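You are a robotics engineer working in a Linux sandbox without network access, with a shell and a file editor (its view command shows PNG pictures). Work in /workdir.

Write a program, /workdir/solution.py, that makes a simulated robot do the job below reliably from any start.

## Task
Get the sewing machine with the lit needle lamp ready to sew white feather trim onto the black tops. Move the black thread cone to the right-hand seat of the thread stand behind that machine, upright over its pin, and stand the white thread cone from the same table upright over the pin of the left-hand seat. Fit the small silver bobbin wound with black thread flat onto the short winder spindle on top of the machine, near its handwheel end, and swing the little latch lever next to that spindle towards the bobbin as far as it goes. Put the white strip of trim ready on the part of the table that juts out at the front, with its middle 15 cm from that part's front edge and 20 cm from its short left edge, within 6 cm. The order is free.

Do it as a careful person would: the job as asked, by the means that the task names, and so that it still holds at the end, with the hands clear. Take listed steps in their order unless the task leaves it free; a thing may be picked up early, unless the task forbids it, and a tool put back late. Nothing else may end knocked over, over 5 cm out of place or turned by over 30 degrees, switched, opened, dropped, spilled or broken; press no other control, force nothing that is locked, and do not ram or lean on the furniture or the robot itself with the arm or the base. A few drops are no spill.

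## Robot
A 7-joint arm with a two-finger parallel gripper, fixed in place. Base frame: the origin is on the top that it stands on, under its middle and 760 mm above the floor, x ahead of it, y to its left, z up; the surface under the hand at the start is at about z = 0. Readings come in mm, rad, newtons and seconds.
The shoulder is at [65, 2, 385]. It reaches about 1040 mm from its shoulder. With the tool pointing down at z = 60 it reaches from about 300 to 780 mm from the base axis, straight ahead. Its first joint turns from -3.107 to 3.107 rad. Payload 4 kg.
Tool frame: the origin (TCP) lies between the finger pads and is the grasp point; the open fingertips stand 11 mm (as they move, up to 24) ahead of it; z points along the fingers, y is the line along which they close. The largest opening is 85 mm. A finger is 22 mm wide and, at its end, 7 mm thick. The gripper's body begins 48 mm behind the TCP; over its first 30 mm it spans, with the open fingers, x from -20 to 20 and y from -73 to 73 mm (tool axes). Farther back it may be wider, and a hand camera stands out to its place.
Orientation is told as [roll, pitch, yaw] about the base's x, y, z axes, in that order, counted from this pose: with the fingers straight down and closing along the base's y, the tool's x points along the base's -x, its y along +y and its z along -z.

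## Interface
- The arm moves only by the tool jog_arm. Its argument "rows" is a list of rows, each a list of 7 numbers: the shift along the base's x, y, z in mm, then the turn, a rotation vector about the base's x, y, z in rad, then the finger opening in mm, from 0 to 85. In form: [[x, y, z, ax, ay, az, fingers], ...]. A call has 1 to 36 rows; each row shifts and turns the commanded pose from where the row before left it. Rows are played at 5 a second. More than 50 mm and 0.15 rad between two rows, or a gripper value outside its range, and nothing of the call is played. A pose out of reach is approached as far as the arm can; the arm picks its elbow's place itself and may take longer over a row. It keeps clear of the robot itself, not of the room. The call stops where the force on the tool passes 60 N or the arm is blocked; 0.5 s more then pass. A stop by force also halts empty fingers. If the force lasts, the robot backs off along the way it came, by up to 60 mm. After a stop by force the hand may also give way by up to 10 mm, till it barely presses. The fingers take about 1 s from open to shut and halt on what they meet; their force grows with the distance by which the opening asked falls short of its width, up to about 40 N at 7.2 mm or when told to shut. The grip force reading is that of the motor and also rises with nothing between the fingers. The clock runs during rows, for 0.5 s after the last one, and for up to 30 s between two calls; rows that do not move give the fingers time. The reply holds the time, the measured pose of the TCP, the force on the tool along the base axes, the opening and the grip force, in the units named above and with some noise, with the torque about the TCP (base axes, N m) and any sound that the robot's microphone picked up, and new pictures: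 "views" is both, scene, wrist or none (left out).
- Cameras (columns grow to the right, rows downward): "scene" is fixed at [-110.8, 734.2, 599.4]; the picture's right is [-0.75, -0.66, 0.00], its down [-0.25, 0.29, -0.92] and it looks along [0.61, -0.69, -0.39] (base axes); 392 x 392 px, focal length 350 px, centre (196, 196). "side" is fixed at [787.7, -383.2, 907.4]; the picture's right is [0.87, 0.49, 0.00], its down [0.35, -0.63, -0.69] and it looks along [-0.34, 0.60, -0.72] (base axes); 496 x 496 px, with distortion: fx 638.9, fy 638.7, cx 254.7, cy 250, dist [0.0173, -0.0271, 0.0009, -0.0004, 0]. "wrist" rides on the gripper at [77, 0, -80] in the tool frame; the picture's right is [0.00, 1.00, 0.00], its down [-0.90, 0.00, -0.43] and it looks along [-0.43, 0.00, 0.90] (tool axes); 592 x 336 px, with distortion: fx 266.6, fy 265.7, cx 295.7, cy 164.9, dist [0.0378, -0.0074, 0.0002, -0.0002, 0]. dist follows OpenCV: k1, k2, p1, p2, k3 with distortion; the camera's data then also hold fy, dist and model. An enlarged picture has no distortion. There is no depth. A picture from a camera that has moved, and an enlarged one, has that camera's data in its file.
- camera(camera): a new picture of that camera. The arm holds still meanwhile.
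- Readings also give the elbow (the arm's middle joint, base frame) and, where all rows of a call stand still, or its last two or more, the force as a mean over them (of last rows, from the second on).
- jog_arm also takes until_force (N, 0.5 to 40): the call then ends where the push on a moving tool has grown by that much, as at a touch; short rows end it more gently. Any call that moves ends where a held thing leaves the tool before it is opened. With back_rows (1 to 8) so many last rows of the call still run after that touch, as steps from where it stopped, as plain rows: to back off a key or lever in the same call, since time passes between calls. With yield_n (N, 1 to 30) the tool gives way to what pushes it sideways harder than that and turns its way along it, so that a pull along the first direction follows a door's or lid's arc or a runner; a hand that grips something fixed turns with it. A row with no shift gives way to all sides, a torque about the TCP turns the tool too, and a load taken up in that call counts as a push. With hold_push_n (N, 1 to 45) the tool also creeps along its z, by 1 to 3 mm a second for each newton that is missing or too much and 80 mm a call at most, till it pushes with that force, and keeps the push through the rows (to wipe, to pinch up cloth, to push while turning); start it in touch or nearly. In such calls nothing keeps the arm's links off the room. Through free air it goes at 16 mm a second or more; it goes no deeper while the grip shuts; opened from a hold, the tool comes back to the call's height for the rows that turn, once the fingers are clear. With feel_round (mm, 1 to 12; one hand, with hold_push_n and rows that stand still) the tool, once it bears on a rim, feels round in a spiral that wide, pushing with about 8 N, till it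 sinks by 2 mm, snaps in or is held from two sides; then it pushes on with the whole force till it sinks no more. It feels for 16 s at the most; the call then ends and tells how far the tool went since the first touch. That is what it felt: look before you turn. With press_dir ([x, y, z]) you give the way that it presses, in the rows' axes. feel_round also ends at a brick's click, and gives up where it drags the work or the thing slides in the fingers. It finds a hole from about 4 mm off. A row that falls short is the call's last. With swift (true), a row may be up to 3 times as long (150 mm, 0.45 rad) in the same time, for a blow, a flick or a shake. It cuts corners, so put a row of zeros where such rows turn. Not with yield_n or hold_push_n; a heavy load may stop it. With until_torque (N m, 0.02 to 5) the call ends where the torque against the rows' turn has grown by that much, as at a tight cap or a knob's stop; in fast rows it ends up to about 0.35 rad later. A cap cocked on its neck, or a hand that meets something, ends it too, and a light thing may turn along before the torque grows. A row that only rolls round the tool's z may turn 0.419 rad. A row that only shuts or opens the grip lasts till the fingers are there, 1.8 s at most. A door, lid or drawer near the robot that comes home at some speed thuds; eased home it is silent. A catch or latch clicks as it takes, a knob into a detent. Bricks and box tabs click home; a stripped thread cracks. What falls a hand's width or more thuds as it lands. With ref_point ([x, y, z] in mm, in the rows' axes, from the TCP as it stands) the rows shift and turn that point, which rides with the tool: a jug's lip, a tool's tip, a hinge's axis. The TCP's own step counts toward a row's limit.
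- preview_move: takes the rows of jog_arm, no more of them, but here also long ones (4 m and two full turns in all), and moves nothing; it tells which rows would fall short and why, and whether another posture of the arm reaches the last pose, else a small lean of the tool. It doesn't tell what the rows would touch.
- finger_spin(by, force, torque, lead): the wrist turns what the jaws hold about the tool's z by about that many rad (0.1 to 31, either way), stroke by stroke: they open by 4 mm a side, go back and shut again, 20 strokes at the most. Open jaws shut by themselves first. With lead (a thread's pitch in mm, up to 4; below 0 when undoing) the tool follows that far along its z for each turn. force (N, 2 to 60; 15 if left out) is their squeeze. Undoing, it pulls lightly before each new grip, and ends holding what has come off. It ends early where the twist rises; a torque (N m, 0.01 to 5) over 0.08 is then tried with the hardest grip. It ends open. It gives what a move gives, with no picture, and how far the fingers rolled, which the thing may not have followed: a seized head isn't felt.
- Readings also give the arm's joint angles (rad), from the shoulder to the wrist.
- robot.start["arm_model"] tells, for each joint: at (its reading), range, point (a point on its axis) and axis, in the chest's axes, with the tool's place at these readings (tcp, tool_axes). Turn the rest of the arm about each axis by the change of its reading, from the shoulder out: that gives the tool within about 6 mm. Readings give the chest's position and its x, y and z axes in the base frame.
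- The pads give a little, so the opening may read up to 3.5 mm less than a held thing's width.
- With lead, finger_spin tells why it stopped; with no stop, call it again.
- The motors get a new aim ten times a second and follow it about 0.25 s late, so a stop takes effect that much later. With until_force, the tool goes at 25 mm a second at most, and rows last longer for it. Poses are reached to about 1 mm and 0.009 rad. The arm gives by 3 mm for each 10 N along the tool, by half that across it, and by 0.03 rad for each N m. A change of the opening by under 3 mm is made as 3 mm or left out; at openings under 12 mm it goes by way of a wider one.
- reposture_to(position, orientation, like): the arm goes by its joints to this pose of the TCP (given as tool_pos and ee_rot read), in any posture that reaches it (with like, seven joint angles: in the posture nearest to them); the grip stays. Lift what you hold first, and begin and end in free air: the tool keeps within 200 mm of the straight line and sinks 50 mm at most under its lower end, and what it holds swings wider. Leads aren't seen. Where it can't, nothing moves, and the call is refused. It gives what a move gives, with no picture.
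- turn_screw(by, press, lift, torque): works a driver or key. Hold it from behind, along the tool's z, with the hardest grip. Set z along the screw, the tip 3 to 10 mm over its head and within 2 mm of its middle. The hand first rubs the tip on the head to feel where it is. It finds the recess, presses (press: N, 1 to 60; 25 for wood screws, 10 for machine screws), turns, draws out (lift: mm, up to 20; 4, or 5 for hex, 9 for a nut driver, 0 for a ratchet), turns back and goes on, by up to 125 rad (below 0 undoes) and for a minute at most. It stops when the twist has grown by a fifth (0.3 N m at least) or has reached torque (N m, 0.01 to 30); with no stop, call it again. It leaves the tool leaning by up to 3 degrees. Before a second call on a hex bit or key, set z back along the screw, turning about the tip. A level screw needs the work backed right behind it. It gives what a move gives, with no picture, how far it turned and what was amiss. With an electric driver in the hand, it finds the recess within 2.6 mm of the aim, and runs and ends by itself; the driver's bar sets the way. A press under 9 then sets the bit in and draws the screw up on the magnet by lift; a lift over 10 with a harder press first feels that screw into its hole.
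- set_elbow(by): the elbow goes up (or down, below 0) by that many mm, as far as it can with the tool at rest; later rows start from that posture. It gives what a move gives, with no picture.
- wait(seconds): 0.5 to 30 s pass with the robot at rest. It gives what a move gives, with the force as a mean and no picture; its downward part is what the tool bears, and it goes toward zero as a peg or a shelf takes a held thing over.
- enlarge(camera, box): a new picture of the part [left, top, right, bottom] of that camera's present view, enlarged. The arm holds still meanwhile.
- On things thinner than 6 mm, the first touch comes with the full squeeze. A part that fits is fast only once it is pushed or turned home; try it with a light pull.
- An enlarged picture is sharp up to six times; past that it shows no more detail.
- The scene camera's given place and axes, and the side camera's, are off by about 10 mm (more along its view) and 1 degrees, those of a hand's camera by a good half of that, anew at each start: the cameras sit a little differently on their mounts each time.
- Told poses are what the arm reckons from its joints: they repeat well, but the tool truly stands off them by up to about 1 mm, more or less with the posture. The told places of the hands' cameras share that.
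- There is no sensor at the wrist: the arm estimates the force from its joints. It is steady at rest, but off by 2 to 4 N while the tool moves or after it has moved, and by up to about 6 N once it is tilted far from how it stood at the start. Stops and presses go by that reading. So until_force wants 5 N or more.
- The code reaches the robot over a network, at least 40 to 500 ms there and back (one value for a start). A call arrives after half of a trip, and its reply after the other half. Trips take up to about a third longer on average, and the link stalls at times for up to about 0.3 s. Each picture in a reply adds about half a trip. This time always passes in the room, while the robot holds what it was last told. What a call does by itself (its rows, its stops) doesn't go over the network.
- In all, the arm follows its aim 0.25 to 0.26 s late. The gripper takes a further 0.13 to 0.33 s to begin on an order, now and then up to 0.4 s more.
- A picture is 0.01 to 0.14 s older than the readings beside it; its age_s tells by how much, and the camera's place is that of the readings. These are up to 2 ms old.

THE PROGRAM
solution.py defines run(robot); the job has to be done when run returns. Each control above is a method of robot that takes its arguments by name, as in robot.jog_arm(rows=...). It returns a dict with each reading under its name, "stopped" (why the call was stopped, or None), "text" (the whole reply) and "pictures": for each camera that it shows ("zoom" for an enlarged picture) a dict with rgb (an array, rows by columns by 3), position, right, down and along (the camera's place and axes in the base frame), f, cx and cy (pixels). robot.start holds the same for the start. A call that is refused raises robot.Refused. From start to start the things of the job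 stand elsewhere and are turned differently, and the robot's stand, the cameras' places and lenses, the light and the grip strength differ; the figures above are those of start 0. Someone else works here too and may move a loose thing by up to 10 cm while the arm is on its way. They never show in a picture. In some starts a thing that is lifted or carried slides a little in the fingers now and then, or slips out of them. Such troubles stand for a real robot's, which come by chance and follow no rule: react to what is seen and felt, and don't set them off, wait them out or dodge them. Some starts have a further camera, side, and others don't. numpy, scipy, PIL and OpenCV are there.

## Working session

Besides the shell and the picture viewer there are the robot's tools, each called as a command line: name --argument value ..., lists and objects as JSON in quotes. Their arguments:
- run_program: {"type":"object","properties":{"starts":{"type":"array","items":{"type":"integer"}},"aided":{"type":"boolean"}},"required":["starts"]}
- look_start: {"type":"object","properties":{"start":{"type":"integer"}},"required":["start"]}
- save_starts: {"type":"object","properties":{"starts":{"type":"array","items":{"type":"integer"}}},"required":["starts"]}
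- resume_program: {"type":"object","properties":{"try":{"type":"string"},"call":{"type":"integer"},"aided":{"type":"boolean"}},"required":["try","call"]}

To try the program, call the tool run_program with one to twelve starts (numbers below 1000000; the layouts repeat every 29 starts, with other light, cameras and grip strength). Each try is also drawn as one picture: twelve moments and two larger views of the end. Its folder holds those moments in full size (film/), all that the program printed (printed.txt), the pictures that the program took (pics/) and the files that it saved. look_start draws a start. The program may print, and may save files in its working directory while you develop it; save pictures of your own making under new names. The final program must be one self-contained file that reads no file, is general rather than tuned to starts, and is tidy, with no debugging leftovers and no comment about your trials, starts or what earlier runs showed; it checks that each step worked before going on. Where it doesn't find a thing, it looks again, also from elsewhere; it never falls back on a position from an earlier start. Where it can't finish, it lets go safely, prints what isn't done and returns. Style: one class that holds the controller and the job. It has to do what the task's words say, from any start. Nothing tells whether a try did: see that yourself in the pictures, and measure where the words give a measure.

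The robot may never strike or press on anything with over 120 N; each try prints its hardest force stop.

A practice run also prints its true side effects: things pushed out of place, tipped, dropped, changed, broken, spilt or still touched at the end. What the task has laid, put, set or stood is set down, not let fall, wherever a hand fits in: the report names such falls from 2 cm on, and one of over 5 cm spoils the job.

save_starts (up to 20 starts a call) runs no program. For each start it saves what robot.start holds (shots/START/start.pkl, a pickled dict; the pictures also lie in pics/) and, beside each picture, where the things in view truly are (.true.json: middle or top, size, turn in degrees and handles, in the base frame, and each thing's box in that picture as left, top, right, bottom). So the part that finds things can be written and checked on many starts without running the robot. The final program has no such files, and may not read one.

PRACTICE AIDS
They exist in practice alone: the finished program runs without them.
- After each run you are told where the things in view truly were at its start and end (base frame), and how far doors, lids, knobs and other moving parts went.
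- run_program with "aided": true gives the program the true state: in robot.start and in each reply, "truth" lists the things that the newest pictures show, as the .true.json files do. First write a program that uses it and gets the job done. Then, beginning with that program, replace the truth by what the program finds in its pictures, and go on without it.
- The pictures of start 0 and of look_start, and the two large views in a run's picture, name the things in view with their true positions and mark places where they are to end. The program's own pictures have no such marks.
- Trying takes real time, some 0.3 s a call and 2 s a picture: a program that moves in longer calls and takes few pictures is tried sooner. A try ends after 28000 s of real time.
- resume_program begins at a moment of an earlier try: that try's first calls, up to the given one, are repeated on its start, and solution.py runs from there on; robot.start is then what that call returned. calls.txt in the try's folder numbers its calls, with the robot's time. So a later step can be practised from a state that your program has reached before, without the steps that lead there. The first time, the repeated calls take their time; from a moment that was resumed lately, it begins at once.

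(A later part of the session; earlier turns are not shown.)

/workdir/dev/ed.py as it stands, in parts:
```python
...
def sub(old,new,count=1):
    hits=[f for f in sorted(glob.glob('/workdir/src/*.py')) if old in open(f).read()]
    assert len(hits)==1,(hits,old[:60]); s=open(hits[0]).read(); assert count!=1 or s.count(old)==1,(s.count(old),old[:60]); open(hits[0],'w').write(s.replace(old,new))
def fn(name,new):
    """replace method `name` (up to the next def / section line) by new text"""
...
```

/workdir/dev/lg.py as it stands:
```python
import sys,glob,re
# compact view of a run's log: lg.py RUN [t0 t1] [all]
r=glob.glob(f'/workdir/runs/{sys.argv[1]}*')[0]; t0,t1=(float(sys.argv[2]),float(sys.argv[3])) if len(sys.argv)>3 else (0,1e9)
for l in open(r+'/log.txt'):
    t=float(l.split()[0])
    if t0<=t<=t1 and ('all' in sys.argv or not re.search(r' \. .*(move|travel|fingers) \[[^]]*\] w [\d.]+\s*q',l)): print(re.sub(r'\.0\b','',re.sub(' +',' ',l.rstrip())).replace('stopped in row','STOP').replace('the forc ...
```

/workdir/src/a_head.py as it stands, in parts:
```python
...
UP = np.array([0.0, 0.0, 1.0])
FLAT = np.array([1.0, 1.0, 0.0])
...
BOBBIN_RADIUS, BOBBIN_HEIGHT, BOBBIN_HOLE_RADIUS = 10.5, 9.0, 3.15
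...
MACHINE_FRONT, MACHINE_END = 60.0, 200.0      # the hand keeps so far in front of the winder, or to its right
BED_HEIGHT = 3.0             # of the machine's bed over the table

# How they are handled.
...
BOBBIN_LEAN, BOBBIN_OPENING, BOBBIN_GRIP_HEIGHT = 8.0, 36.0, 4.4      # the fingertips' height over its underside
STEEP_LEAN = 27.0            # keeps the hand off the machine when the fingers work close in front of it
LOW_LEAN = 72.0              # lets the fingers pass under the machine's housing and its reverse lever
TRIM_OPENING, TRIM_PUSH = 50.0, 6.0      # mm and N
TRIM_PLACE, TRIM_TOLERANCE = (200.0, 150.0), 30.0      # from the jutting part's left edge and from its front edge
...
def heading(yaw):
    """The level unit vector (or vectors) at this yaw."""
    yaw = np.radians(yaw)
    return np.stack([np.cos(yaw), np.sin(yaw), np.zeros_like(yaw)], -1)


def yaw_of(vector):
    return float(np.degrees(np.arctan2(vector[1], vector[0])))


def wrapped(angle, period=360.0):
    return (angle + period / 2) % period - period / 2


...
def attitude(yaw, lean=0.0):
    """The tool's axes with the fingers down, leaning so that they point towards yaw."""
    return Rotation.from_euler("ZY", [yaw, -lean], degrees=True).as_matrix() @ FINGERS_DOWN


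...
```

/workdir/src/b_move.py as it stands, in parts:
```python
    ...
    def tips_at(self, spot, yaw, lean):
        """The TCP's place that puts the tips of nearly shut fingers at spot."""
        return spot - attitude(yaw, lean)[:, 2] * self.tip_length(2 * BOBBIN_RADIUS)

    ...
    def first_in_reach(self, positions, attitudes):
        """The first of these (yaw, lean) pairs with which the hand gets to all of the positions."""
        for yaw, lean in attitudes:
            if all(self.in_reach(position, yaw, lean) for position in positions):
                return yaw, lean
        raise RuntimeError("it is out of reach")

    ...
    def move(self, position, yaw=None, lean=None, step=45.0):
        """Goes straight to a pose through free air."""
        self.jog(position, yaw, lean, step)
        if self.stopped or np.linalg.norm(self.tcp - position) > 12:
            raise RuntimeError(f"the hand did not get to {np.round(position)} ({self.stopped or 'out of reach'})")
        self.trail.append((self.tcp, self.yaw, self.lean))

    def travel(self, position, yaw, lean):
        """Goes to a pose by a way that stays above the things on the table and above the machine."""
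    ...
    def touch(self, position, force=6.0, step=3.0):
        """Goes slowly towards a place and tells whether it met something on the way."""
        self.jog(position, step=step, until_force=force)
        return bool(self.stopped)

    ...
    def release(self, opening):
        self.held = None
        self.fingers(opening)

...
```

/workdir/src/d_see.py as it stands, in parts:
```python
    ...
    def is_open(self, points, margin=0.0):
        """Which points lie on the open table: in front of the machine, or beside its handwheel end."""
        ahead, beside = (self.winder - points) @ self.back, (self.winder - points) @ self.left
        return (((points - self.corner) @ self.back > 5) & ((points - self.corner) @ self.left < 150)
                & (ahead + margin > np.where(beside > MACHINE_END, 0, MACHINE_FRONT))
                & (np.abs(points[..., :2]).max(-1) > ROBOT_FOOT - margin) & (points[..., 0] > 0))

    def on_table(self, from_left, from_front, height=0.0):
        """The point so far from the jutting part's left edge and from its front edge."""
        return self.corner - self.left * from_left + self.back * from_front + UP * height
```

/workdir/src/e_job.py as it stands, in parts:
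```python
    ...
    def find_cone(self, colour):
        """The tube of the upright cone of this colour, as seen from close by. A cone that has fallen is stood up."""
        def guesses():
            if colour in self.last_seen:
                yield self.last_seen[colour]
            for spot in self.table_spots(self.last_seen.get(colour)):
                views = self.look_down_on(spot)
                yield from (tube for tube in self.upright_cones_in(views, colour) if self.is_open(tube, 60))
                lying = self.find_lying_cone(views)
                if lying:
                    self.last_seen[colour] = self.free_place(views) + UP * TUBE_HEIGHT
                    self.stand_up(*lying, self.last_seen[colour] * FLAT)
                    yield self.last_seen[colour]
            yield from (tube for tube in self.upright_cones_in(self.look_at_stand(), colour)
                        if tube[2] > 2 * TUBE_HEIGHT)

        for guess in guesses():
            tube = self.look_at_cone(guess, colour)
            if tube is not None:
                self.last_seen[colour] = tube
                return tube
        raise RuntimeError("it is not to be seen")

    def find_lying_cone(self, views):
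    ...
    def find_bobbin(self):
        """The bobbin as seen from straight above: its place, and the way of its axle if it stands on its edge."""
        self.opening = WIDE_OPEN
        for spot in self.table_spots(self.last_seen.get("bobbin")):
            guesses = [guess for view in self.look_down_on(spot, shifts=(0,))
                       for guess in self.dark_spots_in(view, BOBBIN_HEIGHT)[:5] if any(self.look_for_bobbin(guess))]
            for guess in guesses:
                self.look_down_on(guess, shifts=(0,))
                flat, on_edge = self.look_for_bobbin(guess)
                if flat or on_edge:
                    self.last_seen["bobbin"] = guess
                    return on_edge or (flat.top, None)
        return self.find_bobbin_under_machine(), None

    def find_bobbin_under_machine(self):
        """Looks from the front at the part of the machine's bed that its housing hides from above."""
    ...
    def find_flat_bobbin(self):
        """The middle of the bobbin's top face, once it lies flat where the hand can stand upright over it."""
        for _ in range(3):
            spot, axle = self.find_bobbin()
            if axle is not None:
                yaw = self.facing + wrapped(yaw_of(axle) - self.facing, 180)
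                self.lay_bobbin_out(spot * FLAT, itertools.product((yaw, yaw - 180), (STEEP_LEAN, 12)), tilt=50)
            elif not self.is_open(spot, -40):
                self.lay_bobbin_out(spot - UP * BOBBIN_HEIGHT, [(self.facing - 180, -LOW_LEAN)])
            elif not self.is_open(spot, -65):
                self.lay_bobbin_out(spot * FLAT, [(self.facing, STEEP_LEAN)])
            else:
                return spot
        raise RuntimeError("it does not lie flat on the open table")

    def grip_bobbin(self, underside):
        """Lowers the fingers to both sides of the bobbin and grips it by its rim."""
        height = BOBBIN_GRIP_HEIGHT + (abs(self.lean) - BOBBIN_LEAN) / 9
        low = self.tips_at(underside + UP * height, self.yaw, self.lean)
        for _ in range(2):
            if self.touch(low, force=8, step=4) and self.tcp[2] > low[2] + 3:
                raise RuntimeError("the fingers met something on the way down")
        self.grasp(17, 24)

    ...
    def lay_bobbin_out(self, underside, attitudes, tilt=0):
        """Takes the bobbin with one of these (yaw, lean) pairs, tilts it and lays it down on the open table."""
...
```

```bash
cd /workdir; cat src/c_geom.py src/d_see.py
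```

```text
    # ------------------------------------------------------------------ pictures and their geometry

    def as_view(self, picture):
        """A hand camera's picture without distortion, with a mask of what the fingers leave free."""
        focal = np.array([picture["f"], picture.get("fy", picture["f"])], float)
        centre = np.array([picture["cx"], picture["cy"]], float)
        rgb = np.asarray(picture["rgb"], np.float32)
        free = np.ones(rgb.shape[:2], np.float32)
        if "dist" in picture:
            lens = np.array([[focal[0], 0, centre[0]], [0, focal[1], centre[1]], [0, 0, 1]])
            rgb, free = (cv2.undistort(a, lens, np.asarray(picture["dist"], float)) for a in (rgb, free))
        for side in (-1, 1):
            inner = self.width / 2 - 1
            corners = np.array([[x, side * (inner + y), z] for x in (-14, 14) for y, z in
                                ((0, self.tip_length() + 3), (16, self.tip_length() + 3), (0, -30), (48, -30))])
            seen = (corners - LENS_ON_TOOL) @ LENS_AXES
            outline = cv2.convexHull((seen[:, :2] / seen[:, 2:] * focal + centre).astype(np.int32))
            cv2.fillConvexPoly(free, outline, 0)
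        axes = Rotation.from_matrix(np.array([picture[k] for k in ("right", "down", "along")], float).T)
        return SimpleNamespace(rgb=rgb, grey=rgb.mean(2), free=free, focal=focal, centre=centre,
                               origin=np.array(picture["position"], float), axes=axes.as_matrix())

    def lens_pose(self, view, mount=None):
        """Place and axes of the camera, corrected by how it truly sits on its mount."""
        mount = self.mount if mount is None else mount
        return view.origin + view.axes @ mount[:3], view.axes @ Rotation.from_rotvec(mount[3:]).as_matrix()

    def project(self, view, points):
        origin, axes = self.lens_pose(view)
        seen = (points - origin) @ axes
        return seen[..., :2] / np.maximum(seen[..., 2:], 1.0) * view.focal + view.centre

    def ray(self, view, pixels, mount=None):
        origin, axes = self.lens_pose(view, mount)
        flat = (np.asarray(pixels, float) - view.centre) / view.focal
        return origin, unit(np.concatenate([flat, np.ones_like(flat[..., :1])], -1) @ axes.T)

    def on_level(self, view, pixels, height):
        """Where the rays through these pixels meet the level plane at this height."""
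        origin, along = self.ray(view, pixels)
        return origin + along * (height - origin[2]) / np.minimum(along[..., 2:], -1e-3)

    def triangulate(self, sightings):
        """The point nearest to the rays of (view, pixel) pairs, and by how much they miss it at most."""
        rays = [self.ray(view, pixel) for view, pixel in sightings]
        across = [np.eye(3) - np.outer(along, along) for _, along in rays]
        point = np.linalg.lstsq(sum(across), sum(m @ origin for m, (origin, _) in zip(across, rays)), rcond=None)[0]
        return point, max(np.linalg.norm(m @ (point - origin)) for m, (origin, _) in zip(across, rays))

    def sample(self, view, points, layer=None):
        """A layer of the view (grey, if none is given) at a 2-D array of points, and which of them show."""
        pixels = self.project(view, points).astype(np.float32)
        values = cv2.remap(view.grey if layer is None else layer, pixels, None, cv2.INTER_LINEAR,
                           borderMode=cv2.BORDER_REPLICATE)
        return values, cv2.remap(view.free, pixels, None, cv2.INTER_LINEAR) > 0.99

    @staticmethod
    def grid(centre, half, pitch):
        """A level square of points round centre; columns go along x and rows along y."""
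        steps = np.arange(-half, half + pitch / 2, pitch)
        x, y = np.meshgrid(steps, steps)
        return np.asarray(centre, float) + np.stack([x, y, np.zeros_like(x)], -1)

    def ring_map(self, view, points, pitch, radii):
        """For each point of a grid, how well the edges round it follow circles of these radii (up to 1)."""
        grey, shows = self.sample(view, points)
        grey = cv2.GaussianBlur(np.log(grey + 15), (0, 0), 0.8)
        gx, gy = (cv2.Sobel(grey, cv2.CV_32F, *order) / 8 for order in ((1, 0), (0, 1)))
        weight = cv2.erode(shows.astype(np.float32), np.ones((5, 5))) / (gx * gx + gy * gy + 0.012 ** 2)
        half = int(max(radii) / pitch) + 3
        x, y = np.meshgrid(*[np.arange(-half, half + 1.0)] * 2)
        ring = sum(np.exp(-(np.hypot(x, y) - radius / pitch) ** 2) for radius in radii)
        ring, turn = ring / ring.sum(), 2 * np.arctan2(y, x)
        return (cv2.filter2D((gx * gx - gy * gy) * weight, -1, ring * np.cos(turn), borderType=cv2.BORDER_CONSTANT)
                + cv2.filter2D(2 * gx * gy * weight, -1, ring * np.sin(turn), borderType=cv2.BORDER_CONSTANT))

    def sweep_for_rings(self, views, centre, half, pitch, heights, radii, count):
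        """The level rings that all views agree on best, as (score, centre) pairs, best first."""
        points = self.grid(centre * FLAT, half, pitch)
        scores = np.array([np.min([self.ring_map(view, points + UP * height, pitch, radii) for view in views], 0)
                           for height in heights])
        best, level = scores.max(0), scores.argmax(0)
        found = []
        for _ in range(count):
            row, column = np.unravel_index(best.argmax(), best.shape)
            found.append((float(best[row, column]), points[row, column] + UP * heights[level[row, column]]))
            cv2.circle(best, (int(column), int(row)), int(1.5 * max(radii) / pitch), -1.0, -1)
        return found

    def fit_circle(self, view, centre, radius, slack, outward=0, contrast=0.05):
        """Fits a level circle to the edges within slack of the given one.

        outward is 1 where it must get brighter outwards, -1 where darker and 0 for either.
        Gives the centre (at the given height), the radius and the share of the rim that was seen.
        """
        spokes = heading(np.arange(0.0, 360.0, 5.0))
        pixel = np.linalg.norm(centre - view.origin) / view.focal[0]
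        reach = np.arange(max(radius - slack, 0.3 * radius), radius + slack, pixel / 2)
        grey, shows = self.sample(view, centre + spokes[:, None] * reach[:, None])
        grey = cv2.GaussianBlur(np.sqrt(grey / 128), (0, 0), sigmaX=2.0, sigmaY=0.01)
        slope = np.gradient(grey, axis=1) * 6
        slope = (slope * outward if outward else np.abs(slope)) * shows
        middle = slope[:, 1:-1]
        spoke, step = np.nonzero((middle > contrast) & (middle >= slope[:, :-2]) & (middle > slope[:, 2:])
                                 & shows[:, :-2] & shows[:, 2:])
        if len(spoke) < 12:
            return centre, radius, 0.0
        before, peak, after = (slope[spoke, step + k] for k in range(3))
        distance = reach[step + 1] + pixel / 4 * (before - after) / (before - 2 * peak + after)
        edges = spokes[spoke, :2] * distance[:, None]
        tolerance = max(0.7 * pixel, 0.022 * radius)
        shifts = self.grid(np.zeros(3), slack, max(tolerance, slack / 20)).reshape(-1, 3)[:, :2]
        distances = np.linalg.norm(edges - shifts[:, None], axis=2)
        sizes = radius * np.array([0.94, 0.97, 1.0, 1.03, 1.06])
        votes = np.array([np.exp(-((distances - size) / (2 * tolerance)) ** 2) @ np.minimum(peak, 4 * contrast)
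                          for size in sizes])
        size, shift = np.unravel_index(votes.argmax(), votes.shape)
        fit = least_squares(lambda c: np.append(np.linalg.norm(edges - c[:2], axis=1) - c[2], 0.2 * (c[2] - radius)),
                            [*shifts[shift], sizes[size]], loss="arctan", f_scale=tolerance)
        agreeing = np.unique(spoke[np.abs(fit.fun[:-1]) < 1.5 * tolerance])
        return centre + [*fit.x[:2], 0], float(fit.x[2]), len(agreeing) / len(spokes)

    # ------------------------------------------------------------------ what the pictures show

    def table_in(self, view):
        """The table's yaw and the front left corner of its jutting part, or None."""
        pitch = 2.5
        points = self.grid(view.origin * FLAT, 650, pitch)
        grey, shows = self.sample(view, points)
        dark = (grey < 0.55 * np.percentile(grey[shows], 75)) & shows
        floor = cv2.morphologyEx(dark.astype(np.uint8), cv2.MORPH_OPEN, np.ones((15, 15)))
        inside = cv2.erode(shows.astype(np.uint8), np.ones((7, 7))) > 0
        rim = (cv2.dilate(floor, np.ones((3, 3))) > floor) & ~dark & inside
        smooth = cv2.GaussianBlur(floor.astype(np.float32), (0, 0), 2.5)
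        inward = -np.stack([cv2.Sobel(smooth, cv2.CV_32F, 1, 0), cv2.Sobel(smooth, cv2.CV_32F, 0, 1), 0 * smooth], -1)
        spots, inward = points[rim], unit(inward[rim] + 1e-9)

        def longest_line(spots, inward, normal):
            spots = spots[inward @ normal > 0.95]
            offsets = spots @ normal
            return max((spots[np.abs(offsets - offset) < 6] for offset in offsets[::4]), key=len, default=spots)

        front = max((longest_line(spots, inward, heading(yaw)) for yaw in np.arange(-135.0, 45.0, 1.5)), key=len)
        if len(front) * pitch < 350:
            return None
        back = np.linalg.svd((front - front.mean(0))[:, :2], full_matrices=False)[2][1]
        back = np.append(back, 0) * np.sign(back @ (view.origin - front.mean(0))[:2])
        left, depth = np.cross(UP, back), (spots - front.mean(0)) @ back
        jutting = (depth > 15) & (depth < 130) & (np.abs(spots @ left - (front @ left).max()) < 60)
        side = longest_line(spots[jutting], inward[jutting], -left)
        if len(side) * pitch < 60:
            return None
        return yaw_of(back), back * (front @ back).mean() + left * (side @ left).mean()

    def tubes_in(self, view):
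        """The green card tubes that stick out of thread cones: the pixel of each, and the angle that it spans."""
        rgb = cv2.GaussianBlur(view.rgb, (0, 0), 0.7)
        white = np.median(rgb[view.grey >= np.percentile(view.grey, 70)], 0)
        red, green, blue = (rgb / white).transpose(2, 0, 1)
        greenness = green - np.maximum(red, blue)
        peak = cv2.dilate(greenness, np.ones((9, 9)))
        mask = (greenness > np.maximum(0.35 * peak, 0.035)).astype(np.uint8)
        blocked = cv2.dilate((view.free < 0.99).astype(np.uint8), np.ones((3, 3)), borderValue=1,
                             borderType=cv2.BORDER_CONSTANT)
        tubes = []
        for outline in cv2.findContours(cv2.morphologyEx(mask, cv2.MORPH_CLOSE, np.ones((3, 3))),
                                        cv2.RETR_EXTERNAL, cv2.CHAIN_APPROX_NONE)[0]:
            moments, (columns, rows) = cv2.moments(cv2.convexHull(outline)), outline[:, 0].T
            if moments["m00"] > 25 and peak[rows, columns].max() > 0.06 and not blocked[rows, columns].any():
                pixel = np.array([moments["m10"], moments["m01"]]) / moments["m00"]
                rays = self.ray(view, outline[:, 0])[1]
                tubes.append(SimpleNamespace(pixel=pixel, angle=np.linalg.norm(rays[:, None] - rays, axis=2).max()))
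        return tubes

    def colour_of(self, views, top):
        """The colour of the thread on an upright cone with its tube at top."""
        shades = []
        for view in views:
            around = heading(yaw_of(view.origin - top) + np.arange(-40.0, 41.0, 10.0))
            depths = np.arange(10.0, 50.0, 5.0)[:, None, None]
            rgb, shows = self.sample(view, top - UP * depths + around * (19 + 0.12 * depths), view.rgb)
            shades.extend(rgb[shows] / np.percentile(view.grey, 70))
        if not shades:
            return None
        shade = np.median(shades, 0)
        if shade.max() < 0.3:
            return "black"
        return "white" if shade.min() > 0.7 * shade.max() else "coloured"

    def cones_in(self, views):
        """The cones whose tubes show in two views: the tube's middle and the thread's colour."""
        cones = []
        for first, second in itertools.combinations(views, 2):
            for a, b in itertools.product(self.tubes_in(first), self.tubes_in(second)):
                tube, miss = self.triangulate([(first, a.pixel), (second, b.pixel)])
                widths = np.array([a.angle, b.angle]) * np.linalg.norm(tube - [first.origin, second.origin], axis=1)
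                if miss < 4 and np.all(np.abs(widths / (2 * TUBE_RADIUS) - 1) < 0.25):
                    cones.append(SimpleNamespace(tube=tube, colour=self.colour_of([first, second], tube)))
        return cones

    def upright_cones_in(self, views, colour):
        """The tubes of the cones of this colour that stand on the table or higher."""
        return [cone.tube for cone in self.cones_in(views)
                if cone.colour == colour and cone.tube[2] > 0.8 * TUBE_HEIGHT]

    def tube_ends_in(self, view):
        """The ends of card tubes that lie on the open table: the width and the place of each, narrowest first."""
        ends = [(tube.angle, self.on_level(view, tube.pixel, LYING_CONE_HEIGHT)) for tube in self.tubes_in(view)]
        ends = [(angle * np.linalg.norm(end - view.origin), end) for angle, end in ends if self.is_open(end, 40)]
        return sorted(ends, key=lambda end: end[0])

    def lying_cone_in(self, view):
        """A cone that lies on its side: its middle and the yaw from its tip to its foot; or None."""
        for (narrow, tip), (wide, foot) in itertools.combinations(self.tube_ends_in(view), 2):
            if wide > 1.2 * narrow and 0.8 < level_distance(tip, foot) / CONE_HEIGHT < 1.1:
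                return (tip + foot) / 2, yaw_of(foot - tip)
        return None

    def dark_spots_in(self, view, height):
        """Dark spots no larger than a bobbin on a bright surface, darkest first."""
        grey = cv2.GaussianBlur(view.grey, (0, 0), 0.8)
        size = int(1.2 * 2 * BOBBIN_RADIUS * view.focal[0] / (view.origin[2] - height)) | 1
        around = cv2.morphologyEx(grey, cv2.MORPH_CLOSE, np.ones((size, size)))
        depth = (around - grey) / np.percentile(view.grey, 70) * view.free
        count, labels, boxes, _ = cv2.connectedComponentsWithStats((depth > 0.15).astype(np.uint8))
        spots = []
        for label in range(1, count):
            if boxes[label, 2:4].max() <= 1.6 * size:
                rows, columns = np.nonzero(labels == label)
                weights = depth[rows, columns]
                pixel = np.array([columns @ weights, rows @ weights]) / weights.sum()
                spots.append((weights.max(), self.on_level(view, pixel, height)))
        return [spot for _, spot in sorted(spots, key=lambda entry: -entry[0])
                if self.is_open(spot) and level_distance(spot, view.origin) < 280]

    def bobbin_in(self, view, guess, slack):
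        """A flat bobbin near guess, or None: the middle of its top face, at guess's height and as its size tells."""
        pitch = max(0.2, np.linalg.norm(guess - view.origin) / view.focal[0])
        points = self.grid(guess, slack + BOBBIN_RADIUS + 2, pitch)
        scales = (0.9, 0.95, 1.0, 1.05, 1.1)
        holes, rims = (np.array([self.ring_map(view, points, pitch, [radius * scale]) for scale in scales])
                       for radius in (BOBBIN_HOLE_RADIUS, BOBBIN_RADIUS))
        best = np.unravel_index((holes + rims).argmax(), holes.shape)
        if holes[best] + rims[best] < 0.8 or min(holes[best], rims[best]) < 0.18:
            return None
        for radius, outward, contrast in ((BOBBIN_HOLE_RADIUS, 1, 0.015), (BOBBIN_RADIUS, 0, 0.01)):
            top, seen, share = self.fit_circle(view, points[best[1:]], radius * scales[best[0]], 1.2, outward, contrast)
            if share > 0.6:
                origin = self.lens_pose(view)[0]
                return SimpleNamespace(top=top, by_size=origin + (top - origin) * radius / seen)
        return None

    def bobbin_edge_in(self, view, guess):
        """A bobbin on its edge near guess, known by its sharp dark band of thread: its middle and axle; or None."""
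        pitch = 0.4
        points, offsets = self.grid(guess * FLAT + UP * BOBBIN_RADIUS, 24, pitch), self.grid(np.zeros(3), 14, pitch)
        shade = np.log(cv2.GaussianBlur(self.sample(view, points)[0], (0, 0), 1.0) + 5)

        def rise(outward, inner, outer, aside):
            """By how much it gets brighter from so far to so far outward of each point."""
            dark, bright = ((np.abs(offsets @ outward - at) < 0.7)
                            & (np.abs(offsets @ np.cross(UP, outward) - aside) < 3) for at in (inner, outer))
            return cv2.filter2D(shade, -1, bright / bright.sum() - dark / dark.sum(), borderType=cv2.BORDER_REPLICATE)

        bands = []
        for axle in heading(np.arange(0.0, 180.0, 5.0)):
            sides = [rise(way, 2.7, 4.7, aside) for way in (axle, -axle) for aside in (-6, 0, 6)]
            ends = [2 * rise(np.cross(UP, way), 7, 13, 0) for way in (axle, -axle)]
            contrast = np.min(sides + ends, 0)
            bands.append((contrast.max(), points[np.unravel_index(contrast.argmax(), contrast.shape)], axle))
        contrast, middle, axle = max(bands, key=lambda band: band[0])
        return (middle, axle) if contrast > 0.4 else None

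    def latch_in(self, view):
        """The dark bar next to the winder: its free end, which points to the front, and its direction; or None."""
        pitch = 0.5
        points = self.grid(self.winder + UP * SPINDLE_HEIGHT, 65, pitch)
        grey, shows = self.sample(view, points)
        shade = np.where(shows, np.clip(grey / np.median(grey[shows]), 0.5, 1.0), 1.0).astype(np.float32)
        near = np.abs(np.linalg.norm(points - points.mean((0, 1)), axis=2) - 30) < 15
        offsets = self.grid(np.zeros(3), LATCH_LENGTH / 2 + 6, pitch)
        bars = []
        for way in heading(self.facing + 180 + np.arange(-50.0, 51.0)):
            beyond = np.maximum(np.abs(offsets @ way) - LATCH_LENGTH / 2,
                                np.abs(offsets @ np.cross(UP, way)) - LATCH_WIDTH / 2)
            bar, margin = beyond < 0, (beyond > 0.5) & (beyond < 3.5)
            contrast = cv2.filter2D(shade, -1, margin / margin.sum() - bar / bar.sum()) * near
            middle = points[np.unravel_index(contrast.argmax(), contrast.shape)]
            bars.append((contrast.max(), middle + way * LATCH_LENGTH / 2, way))
        contrast, end, way = max(bars, key=lambda bar: bar[0])
        return (end, way) if contrast > 0.12 else None

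    def trim_in(self, view):
        """The white strip on the open table, known by its two sharp edges: its middle, yaw and length; or None."""
        pitch = 2.0
        points = self.grid(view.origin * FLAT, min(2.2 * view.origin[2], 520), pitch)
        blue, shows = self.sample(view, points, view.rgb[..., 2])
        shade = np.log(cv2.GaussianBlur(blue, (0, 0), 0.7) + 5)
        dark = (cv2.dilate(shade, np.ones((9, 9))) - shade > 0.7) | (blue < 0.4 * np.percentile(view.rgb[..., 2], 70))
        known = cv2.erode((shows & ~dark).astype(np.float32), np.ones((5, 5)))
        offsets = self.grid(np.zeros(3), TRIM_WIDTH + 4, pitch)

        def sharp_drop(outward):
            """By how much it gets darker half a width away, less the slope that a soft shadow would have there."""
            beyond, aside = offsets @ outward - TRIM_WIDTH / 2, np.abs(offsets @ np.cross(UP, outward))
            bands = [(aside < 9) & (np.abs(beyond - at) < 2) for at in (-11, -5, 5, 11)]
            kernel = sum(weight * band / band.sum() for weight, band in zip((-5 / 6, 11 / 6, -11 / 6, 5 / 6), bands))
            return cv2.filter2D(shade, -1, kernel) * (cv2.filter2D(known, -1, sum(bands) / np.sum(bands)) > 0.99)

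        drop = np.max([np.minimum(sharp_drop(way), sharp_drop(-way)) for way in heading(np.arange(0.0, 180, 15))], 0)
        spine = (drop > 0.04) & (drop > 0.6 * cv2.dilate(drop, np.ones((15, 15)))) & self.is_open(points, 45)
        count, labels = cv2.connectedComponents(cv2.dilate(spine.astype(np.uint8), np.ones((9, 9))))
        strips = []
        for label in range(1, count):
            part = spine & (labels == label)
            spots = points[part]
            way = np.linalg.svd(spots - spots.mean(0), full_matrices=False)[2][0]
            along = spots @ way
            middle = np.mean([spots[np.abs(along - at) < 10].mean(0) for at in np.unique(along.round(-1))], 0)
            distances = np.linalg.norm(spots - middle, axis=1)
            spot = spots[distances < distances.min() + 20].mean(0)
            if 120 < np.ptp(along) < 300 and self.is_open(spot):
                strips.append(SimpleNamespace(middle=middle, spot=spot, yaw=yaw_of(way), length=np.ptp(along),
                                              weight=drop[part].sum()))
        return max(strips, key=lambda strip: strip.weight, default=None)

    def is_open(self, points, margin=0.0):
        """Which points lie on the open table: in front of the machine, or beside its handwheel end."""
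        ahead, beside = (self.winder - points) @ self.back, (self.winder - points) @ self.left
        return (((points - self.corner) @ self.back > 5) & ((points - self.corner) @ self.left < 150)
                & (ahead + margin > np.where(beside > MACHINE_END, 0, MACHINE_FRONT))
                & (np.abs(points[..., :2]).max(-1) > ROBOT_FOOT - margin) & (points[..., 0] > 0))

    def on_table(self, from_left, from_front, height=0.0):
        """The point so far from the jutting part's left edge and from its front edge."""
        return self.corner - self.left * from_left + self.back * from_front + UP * height
```

```bash
cd /workdir; python dev/lg.py 046_start94 294 385 all | cut -c1-220 | head -90; cat dev/mk.sh; cat dev/x5.py; cat dev/res.py; cat dev/pv.py
```

```text
 294.8 . lay_bobbin_out travel [458, 306.3, 341.2] w 35.6 q 0.5 0.6 -0.6 1.4 0.6 1.3 1.2
 298.2 . lay_bobbin_out travel [449.7, 260.5, 389.9] w 35.6 q 0.4 0.4 -0.3 1.4 0.1 1.3 0.1
 302.6 . lay_bobbin_out travel [446.5, 348.9, 340.5] w 35.6 q 1.6 1 0.6 1.3 0.7 1.5 -2.1
 305.4 . travel move [445.3, 349.1, 55.7] w 35.6 [('bobbin', [532, 261, 7], 0)] q 1.5 1.5 0.5 1.1 0.5 1.3 -2.4
 311.8 . grip_bobbin touch [514.8, 279.9, 24.1] w 35.6 STOP 28: force [('bobbin', [532, 261, 7], 0)] q 1.4 1.6 0.5 1.2 0.6 1.1 -2.5
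 312.9 . grip_bobbin touch [514.7, 280, 24.4] w 35.6 STOP 2: forcee [('bobbin', [532, 261, 7], 0)] q 1.4 1.6 0.5 1.2 0.6 1.1 -2.5
 314.6 . grasp fingers [512.9, 282.7, 26.8] w 0 [('bobbin', [531, 259, 7], 0)] q 1.4 1.6 0.5 1.2 0.6 1.1 -2.5
 316.5 . clear_hand fingers [512.4, 283.4, 26.8] w 11.7 ('F', [-0, 0, -7]) [('bobbin', [531, 259, 7], 0)] q 1.4 1.6 0.5 1.2 0.6 1.1 -2.5
 318.4 . _run_code clear_hand [512.6, 293.9, 46.5] w 12.1 STOP 4: the arm was blocked (hand on something outside); the [('bobbin', [531, 259, 7], 0)] q 1.4 1.4 0.5 1.3 0.6 1 -2.4
 321.2 . clear_hand fingers [512, 291.6, 45.1] w 85.1 [('bobbin', [531, 259, 7], 0)] q 1.4 1.4 0.6 1.4 0.6 1 -2.4
 323.5 . bobbin_is_fitted travel [512.1, 292.6, 340.7] w 85.1 q 1.5 1 0.7 1.4 0.7 1.3 -2.1
 328.5 . bobbin_is_fitted travel [448.9, 261.4, 390.5] w 85.1 q 0.4 0.4 -0.3 1.4 0.1 1.3 0.1
 332 . bobbin_is_fitted travel [652.9, 267.9, 339.8] w 85.1 q 0.4 0.9 -0.4 0.8 0.6 1.5 1.7
 333.7 . travel move [652, 267.4, 309.3] w 85.1 q 0.4 0.9 -0.4 0.9 0.6 1.4 1.6
 333.7 PIC 42 bobbin_is_fitted
 333.7 = bobbin_is_fitted False
 334.9 . pick_bobbin_off_machine travel [651.7, 268.1, 338.4] w 85.1 q 0.4 0.9 -0.4 0.8 0.5 1.5 1.7
 335.8 . travel move [639.4, 252.9, 349.3] w 85.1 q 0.4 0.8 -0.4 0.9 0.6 1.5 1.6
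 335.8 PIC 43 pick_bobbin_off_machine
 337.1 . travel move [591.2, 191, 329] w 85.1 q 0.2 0.6 -0.4 1.3 0.6 1.2 1.6
 337.1 PIC 44 pick_bobbin_off_machine
 337.1 = sweep_for_rings [[0.39, [644.62, 272.57, 233.94]], [0.29, [659.12, 267.07, 211.94]]]
 341.1 . travel move [403.8, 345.8, 399.3] w 85.1 q 0.2 0.6 -0.7 1.3 0.1 1.4 1.5
 341.1 PIC 45 look_from_each
 341.1 = dark_spots_in [[596.44, 544.03, 9], [602.26, 322.21, 9], [436.88, 165.48, 9], [593.65, 305.17, 9], [408.39, 146.83, 9], [420.07, 149, 9], [411.24, 162.26, 9]]
 341.1 PIC 46 look_for_bobbin
 341.1 = bobbin_in None
 341.1 = bobbin_edge_in None
 341.1 PIC 47 look_for_bobbin
 341.1 = bobbin_in None
 341.1 = bobbin_edge_in None
 341.1 PIC 48 look_for_bobbin
 341.1 = bobbin_in None
 341.1 = bobbin_edge_in None
 341.1 PIC 49 look_for_bobbin
 341.1 = bobbin_in None
 341.1 = bobbin_edge_in None
 341.1 PIC 50 look_for_bobbin
 341.1 = bobbin_in None
 341.1 = bobbin_edge_in None
 347.7 . travel move [311.9, 169.4, 399.8] w 85.1 q -0.3 0.1 -0.7 1.8 -0.2 1.3 2
 347.7 PIC 51 look_from_each
 347.7 = dark_spots_in [[94.54, 214.7, 9], [307.68, 43.87, 9], [439.66, 199.57, 9], [460.78, 188.61, 9], [267.5, 28.03, 9]]
 347.7 PIC 52 look_for_bobbin
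 347.7 = bobbin_in None
 347.7 = bobbin_edge_in None
 347.7 PIC 53 look_for_bobbin
 347.7 = bobbin_in None
 347.7 = bobbin_edge_in None
 347.7 PIC 54 look_for_bobbin
 347.7 = bobbin_in None
 347.7 = bobbin_edge_in None
 347.7 PIC 55 look_for_bobbin
 347.7 = bobbin_in None
 347.7 = bobbin_edge_in None
 347.7 PIC 56 look_for_bobbin
 347.7 = bobbin_in None
 347.7 = bobbin_edge_in None
 354.4 . find_bobbin_under_machine travel [457.8, 308.1, 339.2] w 85.1 q 0.5 0.6 -0.6 1.4 0.6 1.3 1.2
 355.8 . travel move [457.9, 306.8, 198.6] w 85.1 q 0.5 0.7 -0.5 1.6 0.7 1 1
 355.8 PIC 57 find_bobbin_under_machine
 355.8 = bobbin_in {'top': [532.19, 259.05, 12], 'by_size': [533.17, 258.3, 10.31]}
 355.8 PIC 58 find_bobbin_under_machine
 355.8 = bobbin_in {'top': [532.06, 259.04, 12], 'by_size': [532.82, 258.45, 10.67]}
 359.1 . lay_bobbin_out travel [458.7, 306.9, 340.1] w 36.3 q 0.5 0.6 -0.6 1.4 0.6 1.3 1.2
 362.8 . lay_bobbin_out travel [450.3, 260.3, 390.5] w 36.3 q 0.4 0.4 -0.3 1.4 0.1 1.3 0.1
 367.1 . lay_bobbin_out travel [444.4, 347, 339.8] w 36.3 q 1.6 1 0.6 1.3 0.7 1.5 -2.2
 369.9 . travel move [444.5, 347.5, 56.4] w 36.3 [('bobbin', [531, 259, 7], 0)] q 1.5 1.5 0.5 1.1 0.5 1.3 -2.4
 376.3 . grip_bobbin touch [514.5, 277, 24.4] w 36.3 STOP 28: force [('bobbin', [531, 259, 7], 0)] q 1.4 1.6 0.5 1.2 0.6 1.1 -2.5
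 377.7 . grip_bobbin touch [514.6, 276.4, 24.3] w 36.3 STOP 3: forcee [('bobbin', [531, 259, 7], 0)] q 1.4 1.6 0.5 1.2 0.6 1.1 -2.5
 379.6 . grasp fingers [513.6, 278.8, 24.1] w 0 ('F', [-4, -0, -6]) [('bobbin', [527, 248, 7], 0)] q 1.4 1.6 0.5 1.2 0.6 1.1 -2.5
 381.2 . clear_hand fingers [513.9, 280.2, 24.2] w 12.1 ('F', [-2, 2, -7]) [('bobbin', [527, 248, 7], 0)] q 1.4 1.6 0.5 1.2 0.6 1.1 -2.5
 383.1 . _run_code clear_hand [513.1, 295.3, 47.1] w 12.1 STOP 4: the arm was blocked (hand on something outside); the [('bobbin', [527, 248, 7], 0)] q 1.4 1.4 0.5 1.4 0.6 0.9 -2.4
cd /workdir; cat src/[a-z]_*.py > solution.py; [ "$1" = d ] && cat dev/dbg.py >> solution.py; python -m py_compile solution.py && wc -l solution.py
def run(robot):
    J=Dbg(R(robot)); run=open('/workdir/dev/which.txt').read().strip(); restore(J,run)
    J.last_seen['bobbin']=J.winder
    try:
        print(J.attempt('bobbin',J.fit_bobbin,3))
    finally: finish(J)
# dev: state restore for resumed runs
def restore(J,run,i=-1):
    L=pickle.load(open(f'/workdir/runs/{run}/log.pkl','rb')); e=L[i]
    for k,x in e['state'].items(): setattr(J,k,x)
    J.mount=e['mount']
class R:
    def __init__(s,r): s.r=r; s.start=r.camera(camera='wrist'); s.start={**r.start,**s.start}
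    def __getattr__(s,k): return getattr(s.r,k)
def finish(J):
    open('log.txt','w').write('\n'.join(J.lines)+'\n'); pickle.dump(J.log,open('log.pkl','wb'))
import sys,pickle,cv2,numpy as np,glob
# usage: pv.py run cols scale idx...
r=glob.glob(f'/workdir/runs/{sys.argv[1]}*')[0]; L=pickle.load(open(r+'/log.pkl','rb')); cols=int(sys.argv[2]); sc=float(sys.argv[3]); idx=[]
for a in sys.argv[4:]:
    if '-' in a: x,y=a.split('-'); idx+=list(range(int(x),min(int(y)+1,len(L))))
    else: idx.append(int(a))
w,h=int(592*sc),int(336*sc); M=np.zeros(((len(idx)+cols-1)//cols*h,cols*w,3),np.uint8)
for k,i in enumerate(idx):
    im=cv2.resize(np.ascontiguousarray(L[i]['pic']['rgb'][...,::-1]),(w,h),interpolation=cv2.INTER_AREA); cv2.putText(im,f"{i} {L[i]['tag']}",(4,14),0,0.45,(0,255,255),1); M[k//cols*h:k//cols*h+h,k%cols*w:k%cols*w+w]=im
cv2.imwrite('/workdir/dev/a.png',M)
```

```bash
cd /workdir; cp -r src dev/bak/src_lowgrip; ls dev/bak dev/bak/src_0700; grep -n "def find_flat_bobbin" -A45 dev/bak/src_0700/e_job.py; cat dev/ed.py; cat dev/dbg.py
```

```text
dev/bak:
a_head.py
b_move.py
c_geom.py
d_see.py
e_job.py
src_0700
src_lowgrip
z_run.py

dev/bak/src_0700:
a_head.py
b_move.py
c_geom.py
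d_see.py
e_job.py
z_run.py
248:    def find_flat_bobbin(self):
249-        """The middle of the bobbin's top face, once it lies flat where the hand can stand upright over it."""
250-        for _ in range(3):
251-            spot, axle = self.find_bobbin()
252-            if axle is not None:
253-                self.lay_bobbin_out(spot, yaw_of(axle), 50)
254-            elif not self.is_open(spot, -65):
255-                self.lay_bobbin_out(spot, self.facing, 0)
256-            else:
257-                return spot
258-        raise RuntimeError("it does not lie flat on the open table")
259-
260-    def grip_bobbin(self, spot):
261-        """Lowers the fingers to both sides of the bobbin at spot and grips it by its rim."""
262-        height = BOBBIN_GRIP_HEIGHT + (self.lean - BOBBIN_LEAN) / 10
263-        low = self.tips_at(spot * FLAT + UP * height, self.yaw, self.lean)
264-        for _ in range(2):
265-            if self.touch(low, force=8, step=4) and self.tcp[2] > low[2] + 3:
266-                raise RuntimeError("the fingers met something on the way down")
267-        self.grasp(17, 24)
268-
269-    def pick_bobbin(self, top):
270-        """Picks the flat bobbin up after two closer looks; gives the middle of its underside in the tool's axes."""
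271-        yaw, lean = self.facing, BOBBIN_LEAN
272-        self.opening = BOBBIN_OPENING
273-        for clearance in (60, 18):
274-            self.travel(self.tips_at(top * FLAT + UP * clearance, yaw, lean), yaw, lean)
275-            bobbin = self.bobbin_in(self.look_closely(top, 24), top, 12)
276-            if not bobbin:
277-                raise RuntimeError("it is no longer where it was")
278-            self.last_seen["bobbin"] = top = bobbin.top
279-        self.move(self.tips_at(top * FLAT + UP * 16, yaw, lean))
280-        self.grip_bobbin(top)
281-        return self.axes.T @ (top * FLAT - self.tcp)
282-
283-    def lay_bobbin_out(self, spot, yaw, tilt):
284-        """Takes the bobbin from spot, tilts it by so much and lays it down on the open middle of the table."""
285-        place = self.on_table(290, 140)
286-        yaw = self.facing + wrapped(yaw - self.facing, 180)
287-        yaw, lean = self.first_in_reach([spot, spot + UP * 150], itertools.product((yaw, yaw - 180), (STEEP_LEAN, 12)))
288-        self.opening = BOBBIN_OPENING
289-        self.travel(spot - attitude(yaw, lean)[:, 2] * 170, yaw, lean)
290-        self.grip_bobbin(spot + heading(yaw) * 4)
291-        self.last_seen["bobbin"] = place
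292-        self.move(self.tcp + UP * 10, step=10)
293-        self.move(self.tips_at(place + UP * 22, yaw, lean), step=20)
import glob
def sub(old,new,count=1):
    hits=[f for f in sorted(glob.glob('/workdir/src/*.py')) if old in open(f).read()]
    assert len(hits)==1,(hits,old[:60]); s=open(hits[0]).read(); assert count!=1 or s.count(old)==1,(s.count(old),old[:60]); open(hits[0],'w').write(s.replace(old,new))
def fn(name,new):
    """replace method `name` (up to the next def / section line) by new text"""
    import re
    for f in sorted(glob.glob('/workdir/src/*.py')):
        s=open(f).read(); m=re.search(r'(    @staticmethod\n)?    def '+name+r'\(',s)
        if m:
            n=re.search(r'\n    (def |@|# ---)',s[m.end():]); end=m.end()+n.start()+1 if n else len(s)
            open(f,'w').write(s[:m.start()]+(new.strip('\n')+'\n\n' if new.strip() else '')+s[end:]); return
    raise KeyError(name)


# ---- development wrapper
import pickle, sys, traceback
class Dbg(Job):
    def __init__(s,robot):
        s.log=[]; s.lines=[]; s.truth=None; s.clock=0; s.ctx=''
        super().__init__(robot)
    def say(s,*a):
        s.lines.append(f'{s.clock:6.1f} '+' '.join(str(np.round(x,1)) if isinstance(x,(np.ndarray,float)) else str(x) for x in a))
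    def read(s,reply):
        s.clock=reply.get('clock',0); s.reply=reply
        st=reply.get('stopped'); who=[f.name for f in traceback.extract_stack()[:-1] if f.name not in('jog','read','<module>','run','attempt','wrapped_')][-2:]
        tr=[(t['name'][:6],t['centre'],t.get('tilt')) for t in reply.get('truth') or [] if t['name'] in('thread cone','bobbin','feather trim') and np.linalg.norm(np.subtract(t['centre'],reply['tool_pos']))<140]
        s.say('  .',*who,reply['tool_pos'],'w',reply['gripper_width'],(st or '')[:70],reply.get('heard') or '',('F',np.round(reply['ft_force']).tolist()) if np.linalg.norm(reply['ft_force'])>7 else '',tr or '','q',' '.join('%.1f'%x for x in reply['joint angles']))
        super().read(reply)
    def as_view(s,p):
        v=super().as_view(p); who=[f.name for f in traceback.extract_stack()[:-1] if f.name not in('look','look_from','<module>','run','attempt','wrapped_','look_closely','guesses')][-1]
        s.log.append(dict(tag=who,pic=dict(p),w=s.width,mount=s.mount.copy(),tcp=s.tcp,axes=s.axes,clock=s.clock,state={k:getattr(s,k,None) for k in('corner','back','left','facing','winder')}))
        s.say('PIC',len(s.log)-1,who); v.index=len(s.log)-1; return v
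def _wrap(name):
    def wrapped_(s,*a,**k):
        r=getattr(Job,name)(s,*a,**k)
        def f(x):
            if isinstance(x,(list,tuple)): return [f(y) for y in x]
            if isinstance(x,SimpleNamespace): return {k:f(v) for k,v in vars(x).items()} if not hasattr(x,'rgb') else x.index
            return np.round(x,2).tolist() if isinstance(x,(np.ndarray,float)) else x
        s.say('=',name,f(r)); return r
    setattr(Dbg,name,wrapped_)
for _n in [n for n in vars(Job) if n.endswith('_in') and n not in('tubes_in',) or n in('sweep_for_rings','adjust_mount','bobbin_is_fitted','bobbin_in_hand')]: _wrap(_n)
def run(robot):
    J=Dbg(robot); t=__import__('time').process_time()
    try: J.run()
    finally:
        J.say('mount',J.mount[:3],np.degrees(J.mount[3:]),'winder',J.winder,'seats',{k:np.round(v,1).tolist() for k,v in J.seats.items()})
        open('log.txt','w').write('\n'.join(J.lines)+'\n'); pickle.dump(J.log,open('log.pkl','wb'))
        print(J.lines[-1],'cpu',round(__import__('time').process_time()-t))
```

```bash
cd /workdir; sed -n 283,305p dev/bak/src_0700/e_job.py; cd dev; cat > e16.py <<'EOF'
from ed import *
fn('find_bobbin_under_machine','')
sub('''        return self.find_bobbin_under_machine(), None
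''','''        raise RuntimeError("it is not to be seen")
''')
sub('''                yaw = self.facing + wrapped(yaw_of(axle) - self.facing, 180)
                self.lay_bobbin_out(spot * FLAT, itertools.product((yaw, yaw - 180), (STEEP_LEAN, 12)), tilt=50)
            elif not self.is_open(spot, -40):
                self.lay_bobbin_out(spot - UP * BOBBIN_HEIGHT, [(self.facing - 180, -LOW_LEAN)])
            elif not self.is_open(spot, -65):
                self.lay_bobbin_out(spot * FLAT, [(self.facing, STEEP_LEAN)])
''','''                self.lay_bobbin_out(spot, yaw_of(axle), 50)
            elif not self.is_open(spot, -65):
                self.lay_bobbin_out(spot, self.facing, 0)
''')
sub("(abs(self.lean) - BOBBIN_LEAN) / 9","(self.lean - BOBBIN_LEAN) / 10")
sub('''BED_HEIGHT = 3.0             # of the machine's bed over the table
''','')
sub('''LOW_LEAN = 72.0              # lets the fingers pass under the machine's housing and its reverse lever
''','')
EOF
python e16.py; cd ..; grep -n "def lay_bobbin_out" -A20 src/e_job.py
```

```text
    def lay_bobbin_out(self, spot, yaw, tilt):
        """Takes the bobbin from spot, tilts it by so much and lays it down on the open middle of the table."""
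        place = self.on_table(290, 140)
        yaw = self.facing + wrapped(yaw - self.facing, 180)
        yaw, lean = self.first_in_reach([spot, spot + UP * 150], itertools.product((yaw, yaw - 180), (STEEP_LEAN, 12)))
        self.opening = BOBBIN_OPENING
        self.travel(spot - attitude(yaw, lean)[:, 2] * 170, yaw, lean)
        self.grip_bobbin(spot + heading(yaw) * 4)
        self.last_seen["bobbin"] = place
        self.move(self.tcp + UP * 10, step=10)
        self.move(self.tips_at(place + UP * 22, yaw, lean), step=20)
        self.move(self.tips_at(place + UP * 22, self.facing, lean - tilt), self.facing, lean - tilt)
        self.touch(self.tcp - UP * 22, step=2)
        self.release(BOBBIN_OPENING)
        self.move(self.tcp + UP * 40)

    def bobbin_in_hand(self, grip):
        """Looks at the held bobbin; gives the middle of its underside in the tool's axes."""
        guess = self.tcp + self.axes @ grip + UP * BOBBIN_HEIGHT
        bobbin = self.bobbin_in(self.look_closely(guess, 16), guess, 7)
        return self.axes.T @ (bobbin.by_size - UP * BOBBIN_HEIGHT - self.tcp) if bobbin else grip

    def bobbin_is_fitted(self):
312:    def lay_bobbin_out(self, underside, attitudes, tilt=0):
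313-        """Takes the bobbin with one of these (yaw, lean) pairs, tilts it and lays it down on the open table."""
314-        place = self.on_table(290, 140)
315-        yaw, lean = self.first_in_reach([underside, underside + UP * 150], attitudes)
316-        ahead = attitude(yaw, lean)[:, 2]
317-        self.opening = BOBBIN_OPENING
318-        self.travel(underside - ahead * 130 + UP * 12, yaw, lean)
319-        self.grip_bobbin(underside + unit(ahead * FLAT) * (3 + abs(lean) / 15))
320-        self.last_seen["bobbin"] = place
321-        self.move(self.tcp - ahead * 40, step=10)
322-        self.move(self.tips_at(place + UP * 22, yaw, lean), step=20)
323-        if tilt:
324-            self.move(self.tips_at(place + UP * 22, self.facing, lean - tilt), self.facing, lean - tilt)
325-        self.touch(self.tcp - UP * 22, step=2)
326-        self.release(BOBBIN_OPENING)
327-        self.move(self.tcp + UP * 40)
328-
329-    def bobbin_in_hand(self, grip):
330-        """Looks at the held bobbin; gives the middle of its underside in the tool's axes."""
331-        guess = self.tcp + self.axes @ grip + UP * BOBBIN_HEIGHT
332-        bobbin = self.bobbin_in(self.look_closely(guess, 16), guess, 7)
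```

```bash
cd /workdir/dev; cat > e17.py <<'EOF'
from ed import *
fn('lay_bobbin_out','''
    def lay_bobbin_out(self, spot, yaw, tilt):
        """Takes the bobbin from spot, tilts it by so much and lays it down on the open middle of the table."""
        place = self.on_table(290, 140)
        yaw = self.facing + wrapped(yaw - self.facing, 180)
        yaw, lean = self.first_in_reach([spot, spot + UP * 150], itertools.product((yaw, yaw - 180), (STEEP_LEAN, 12)))
        self.opening = BOBBIN_OPENING
        self.travel(spot - attitude(yaw, lean)[:, 2] * 170, yaw, lean)
        self.grip_bobbin(spot * FLAT + heading(yaw) * 4)
        self.last_seen["bobbin"] = place
        self.move(self.tcp + UP * 10, step=10)
        self.move(self.tips_at(place + UP * 22, yaw, lean), step=20)
        self.move(self.tips_at(place + UP * 22, self.facing, lean - tilt), self.facing, lean - tilt)
        self.touch(self.tcp - UP * 22, step=2)
        self.release(BOBBIN_OPENING)
        self.move(self.tcp + UP * 40)
''')
EOF
python e17.py; cd ..; sh dev/mk.sh d; awk 'length>120' src/*.py
```

```text
1141 solution.py
```

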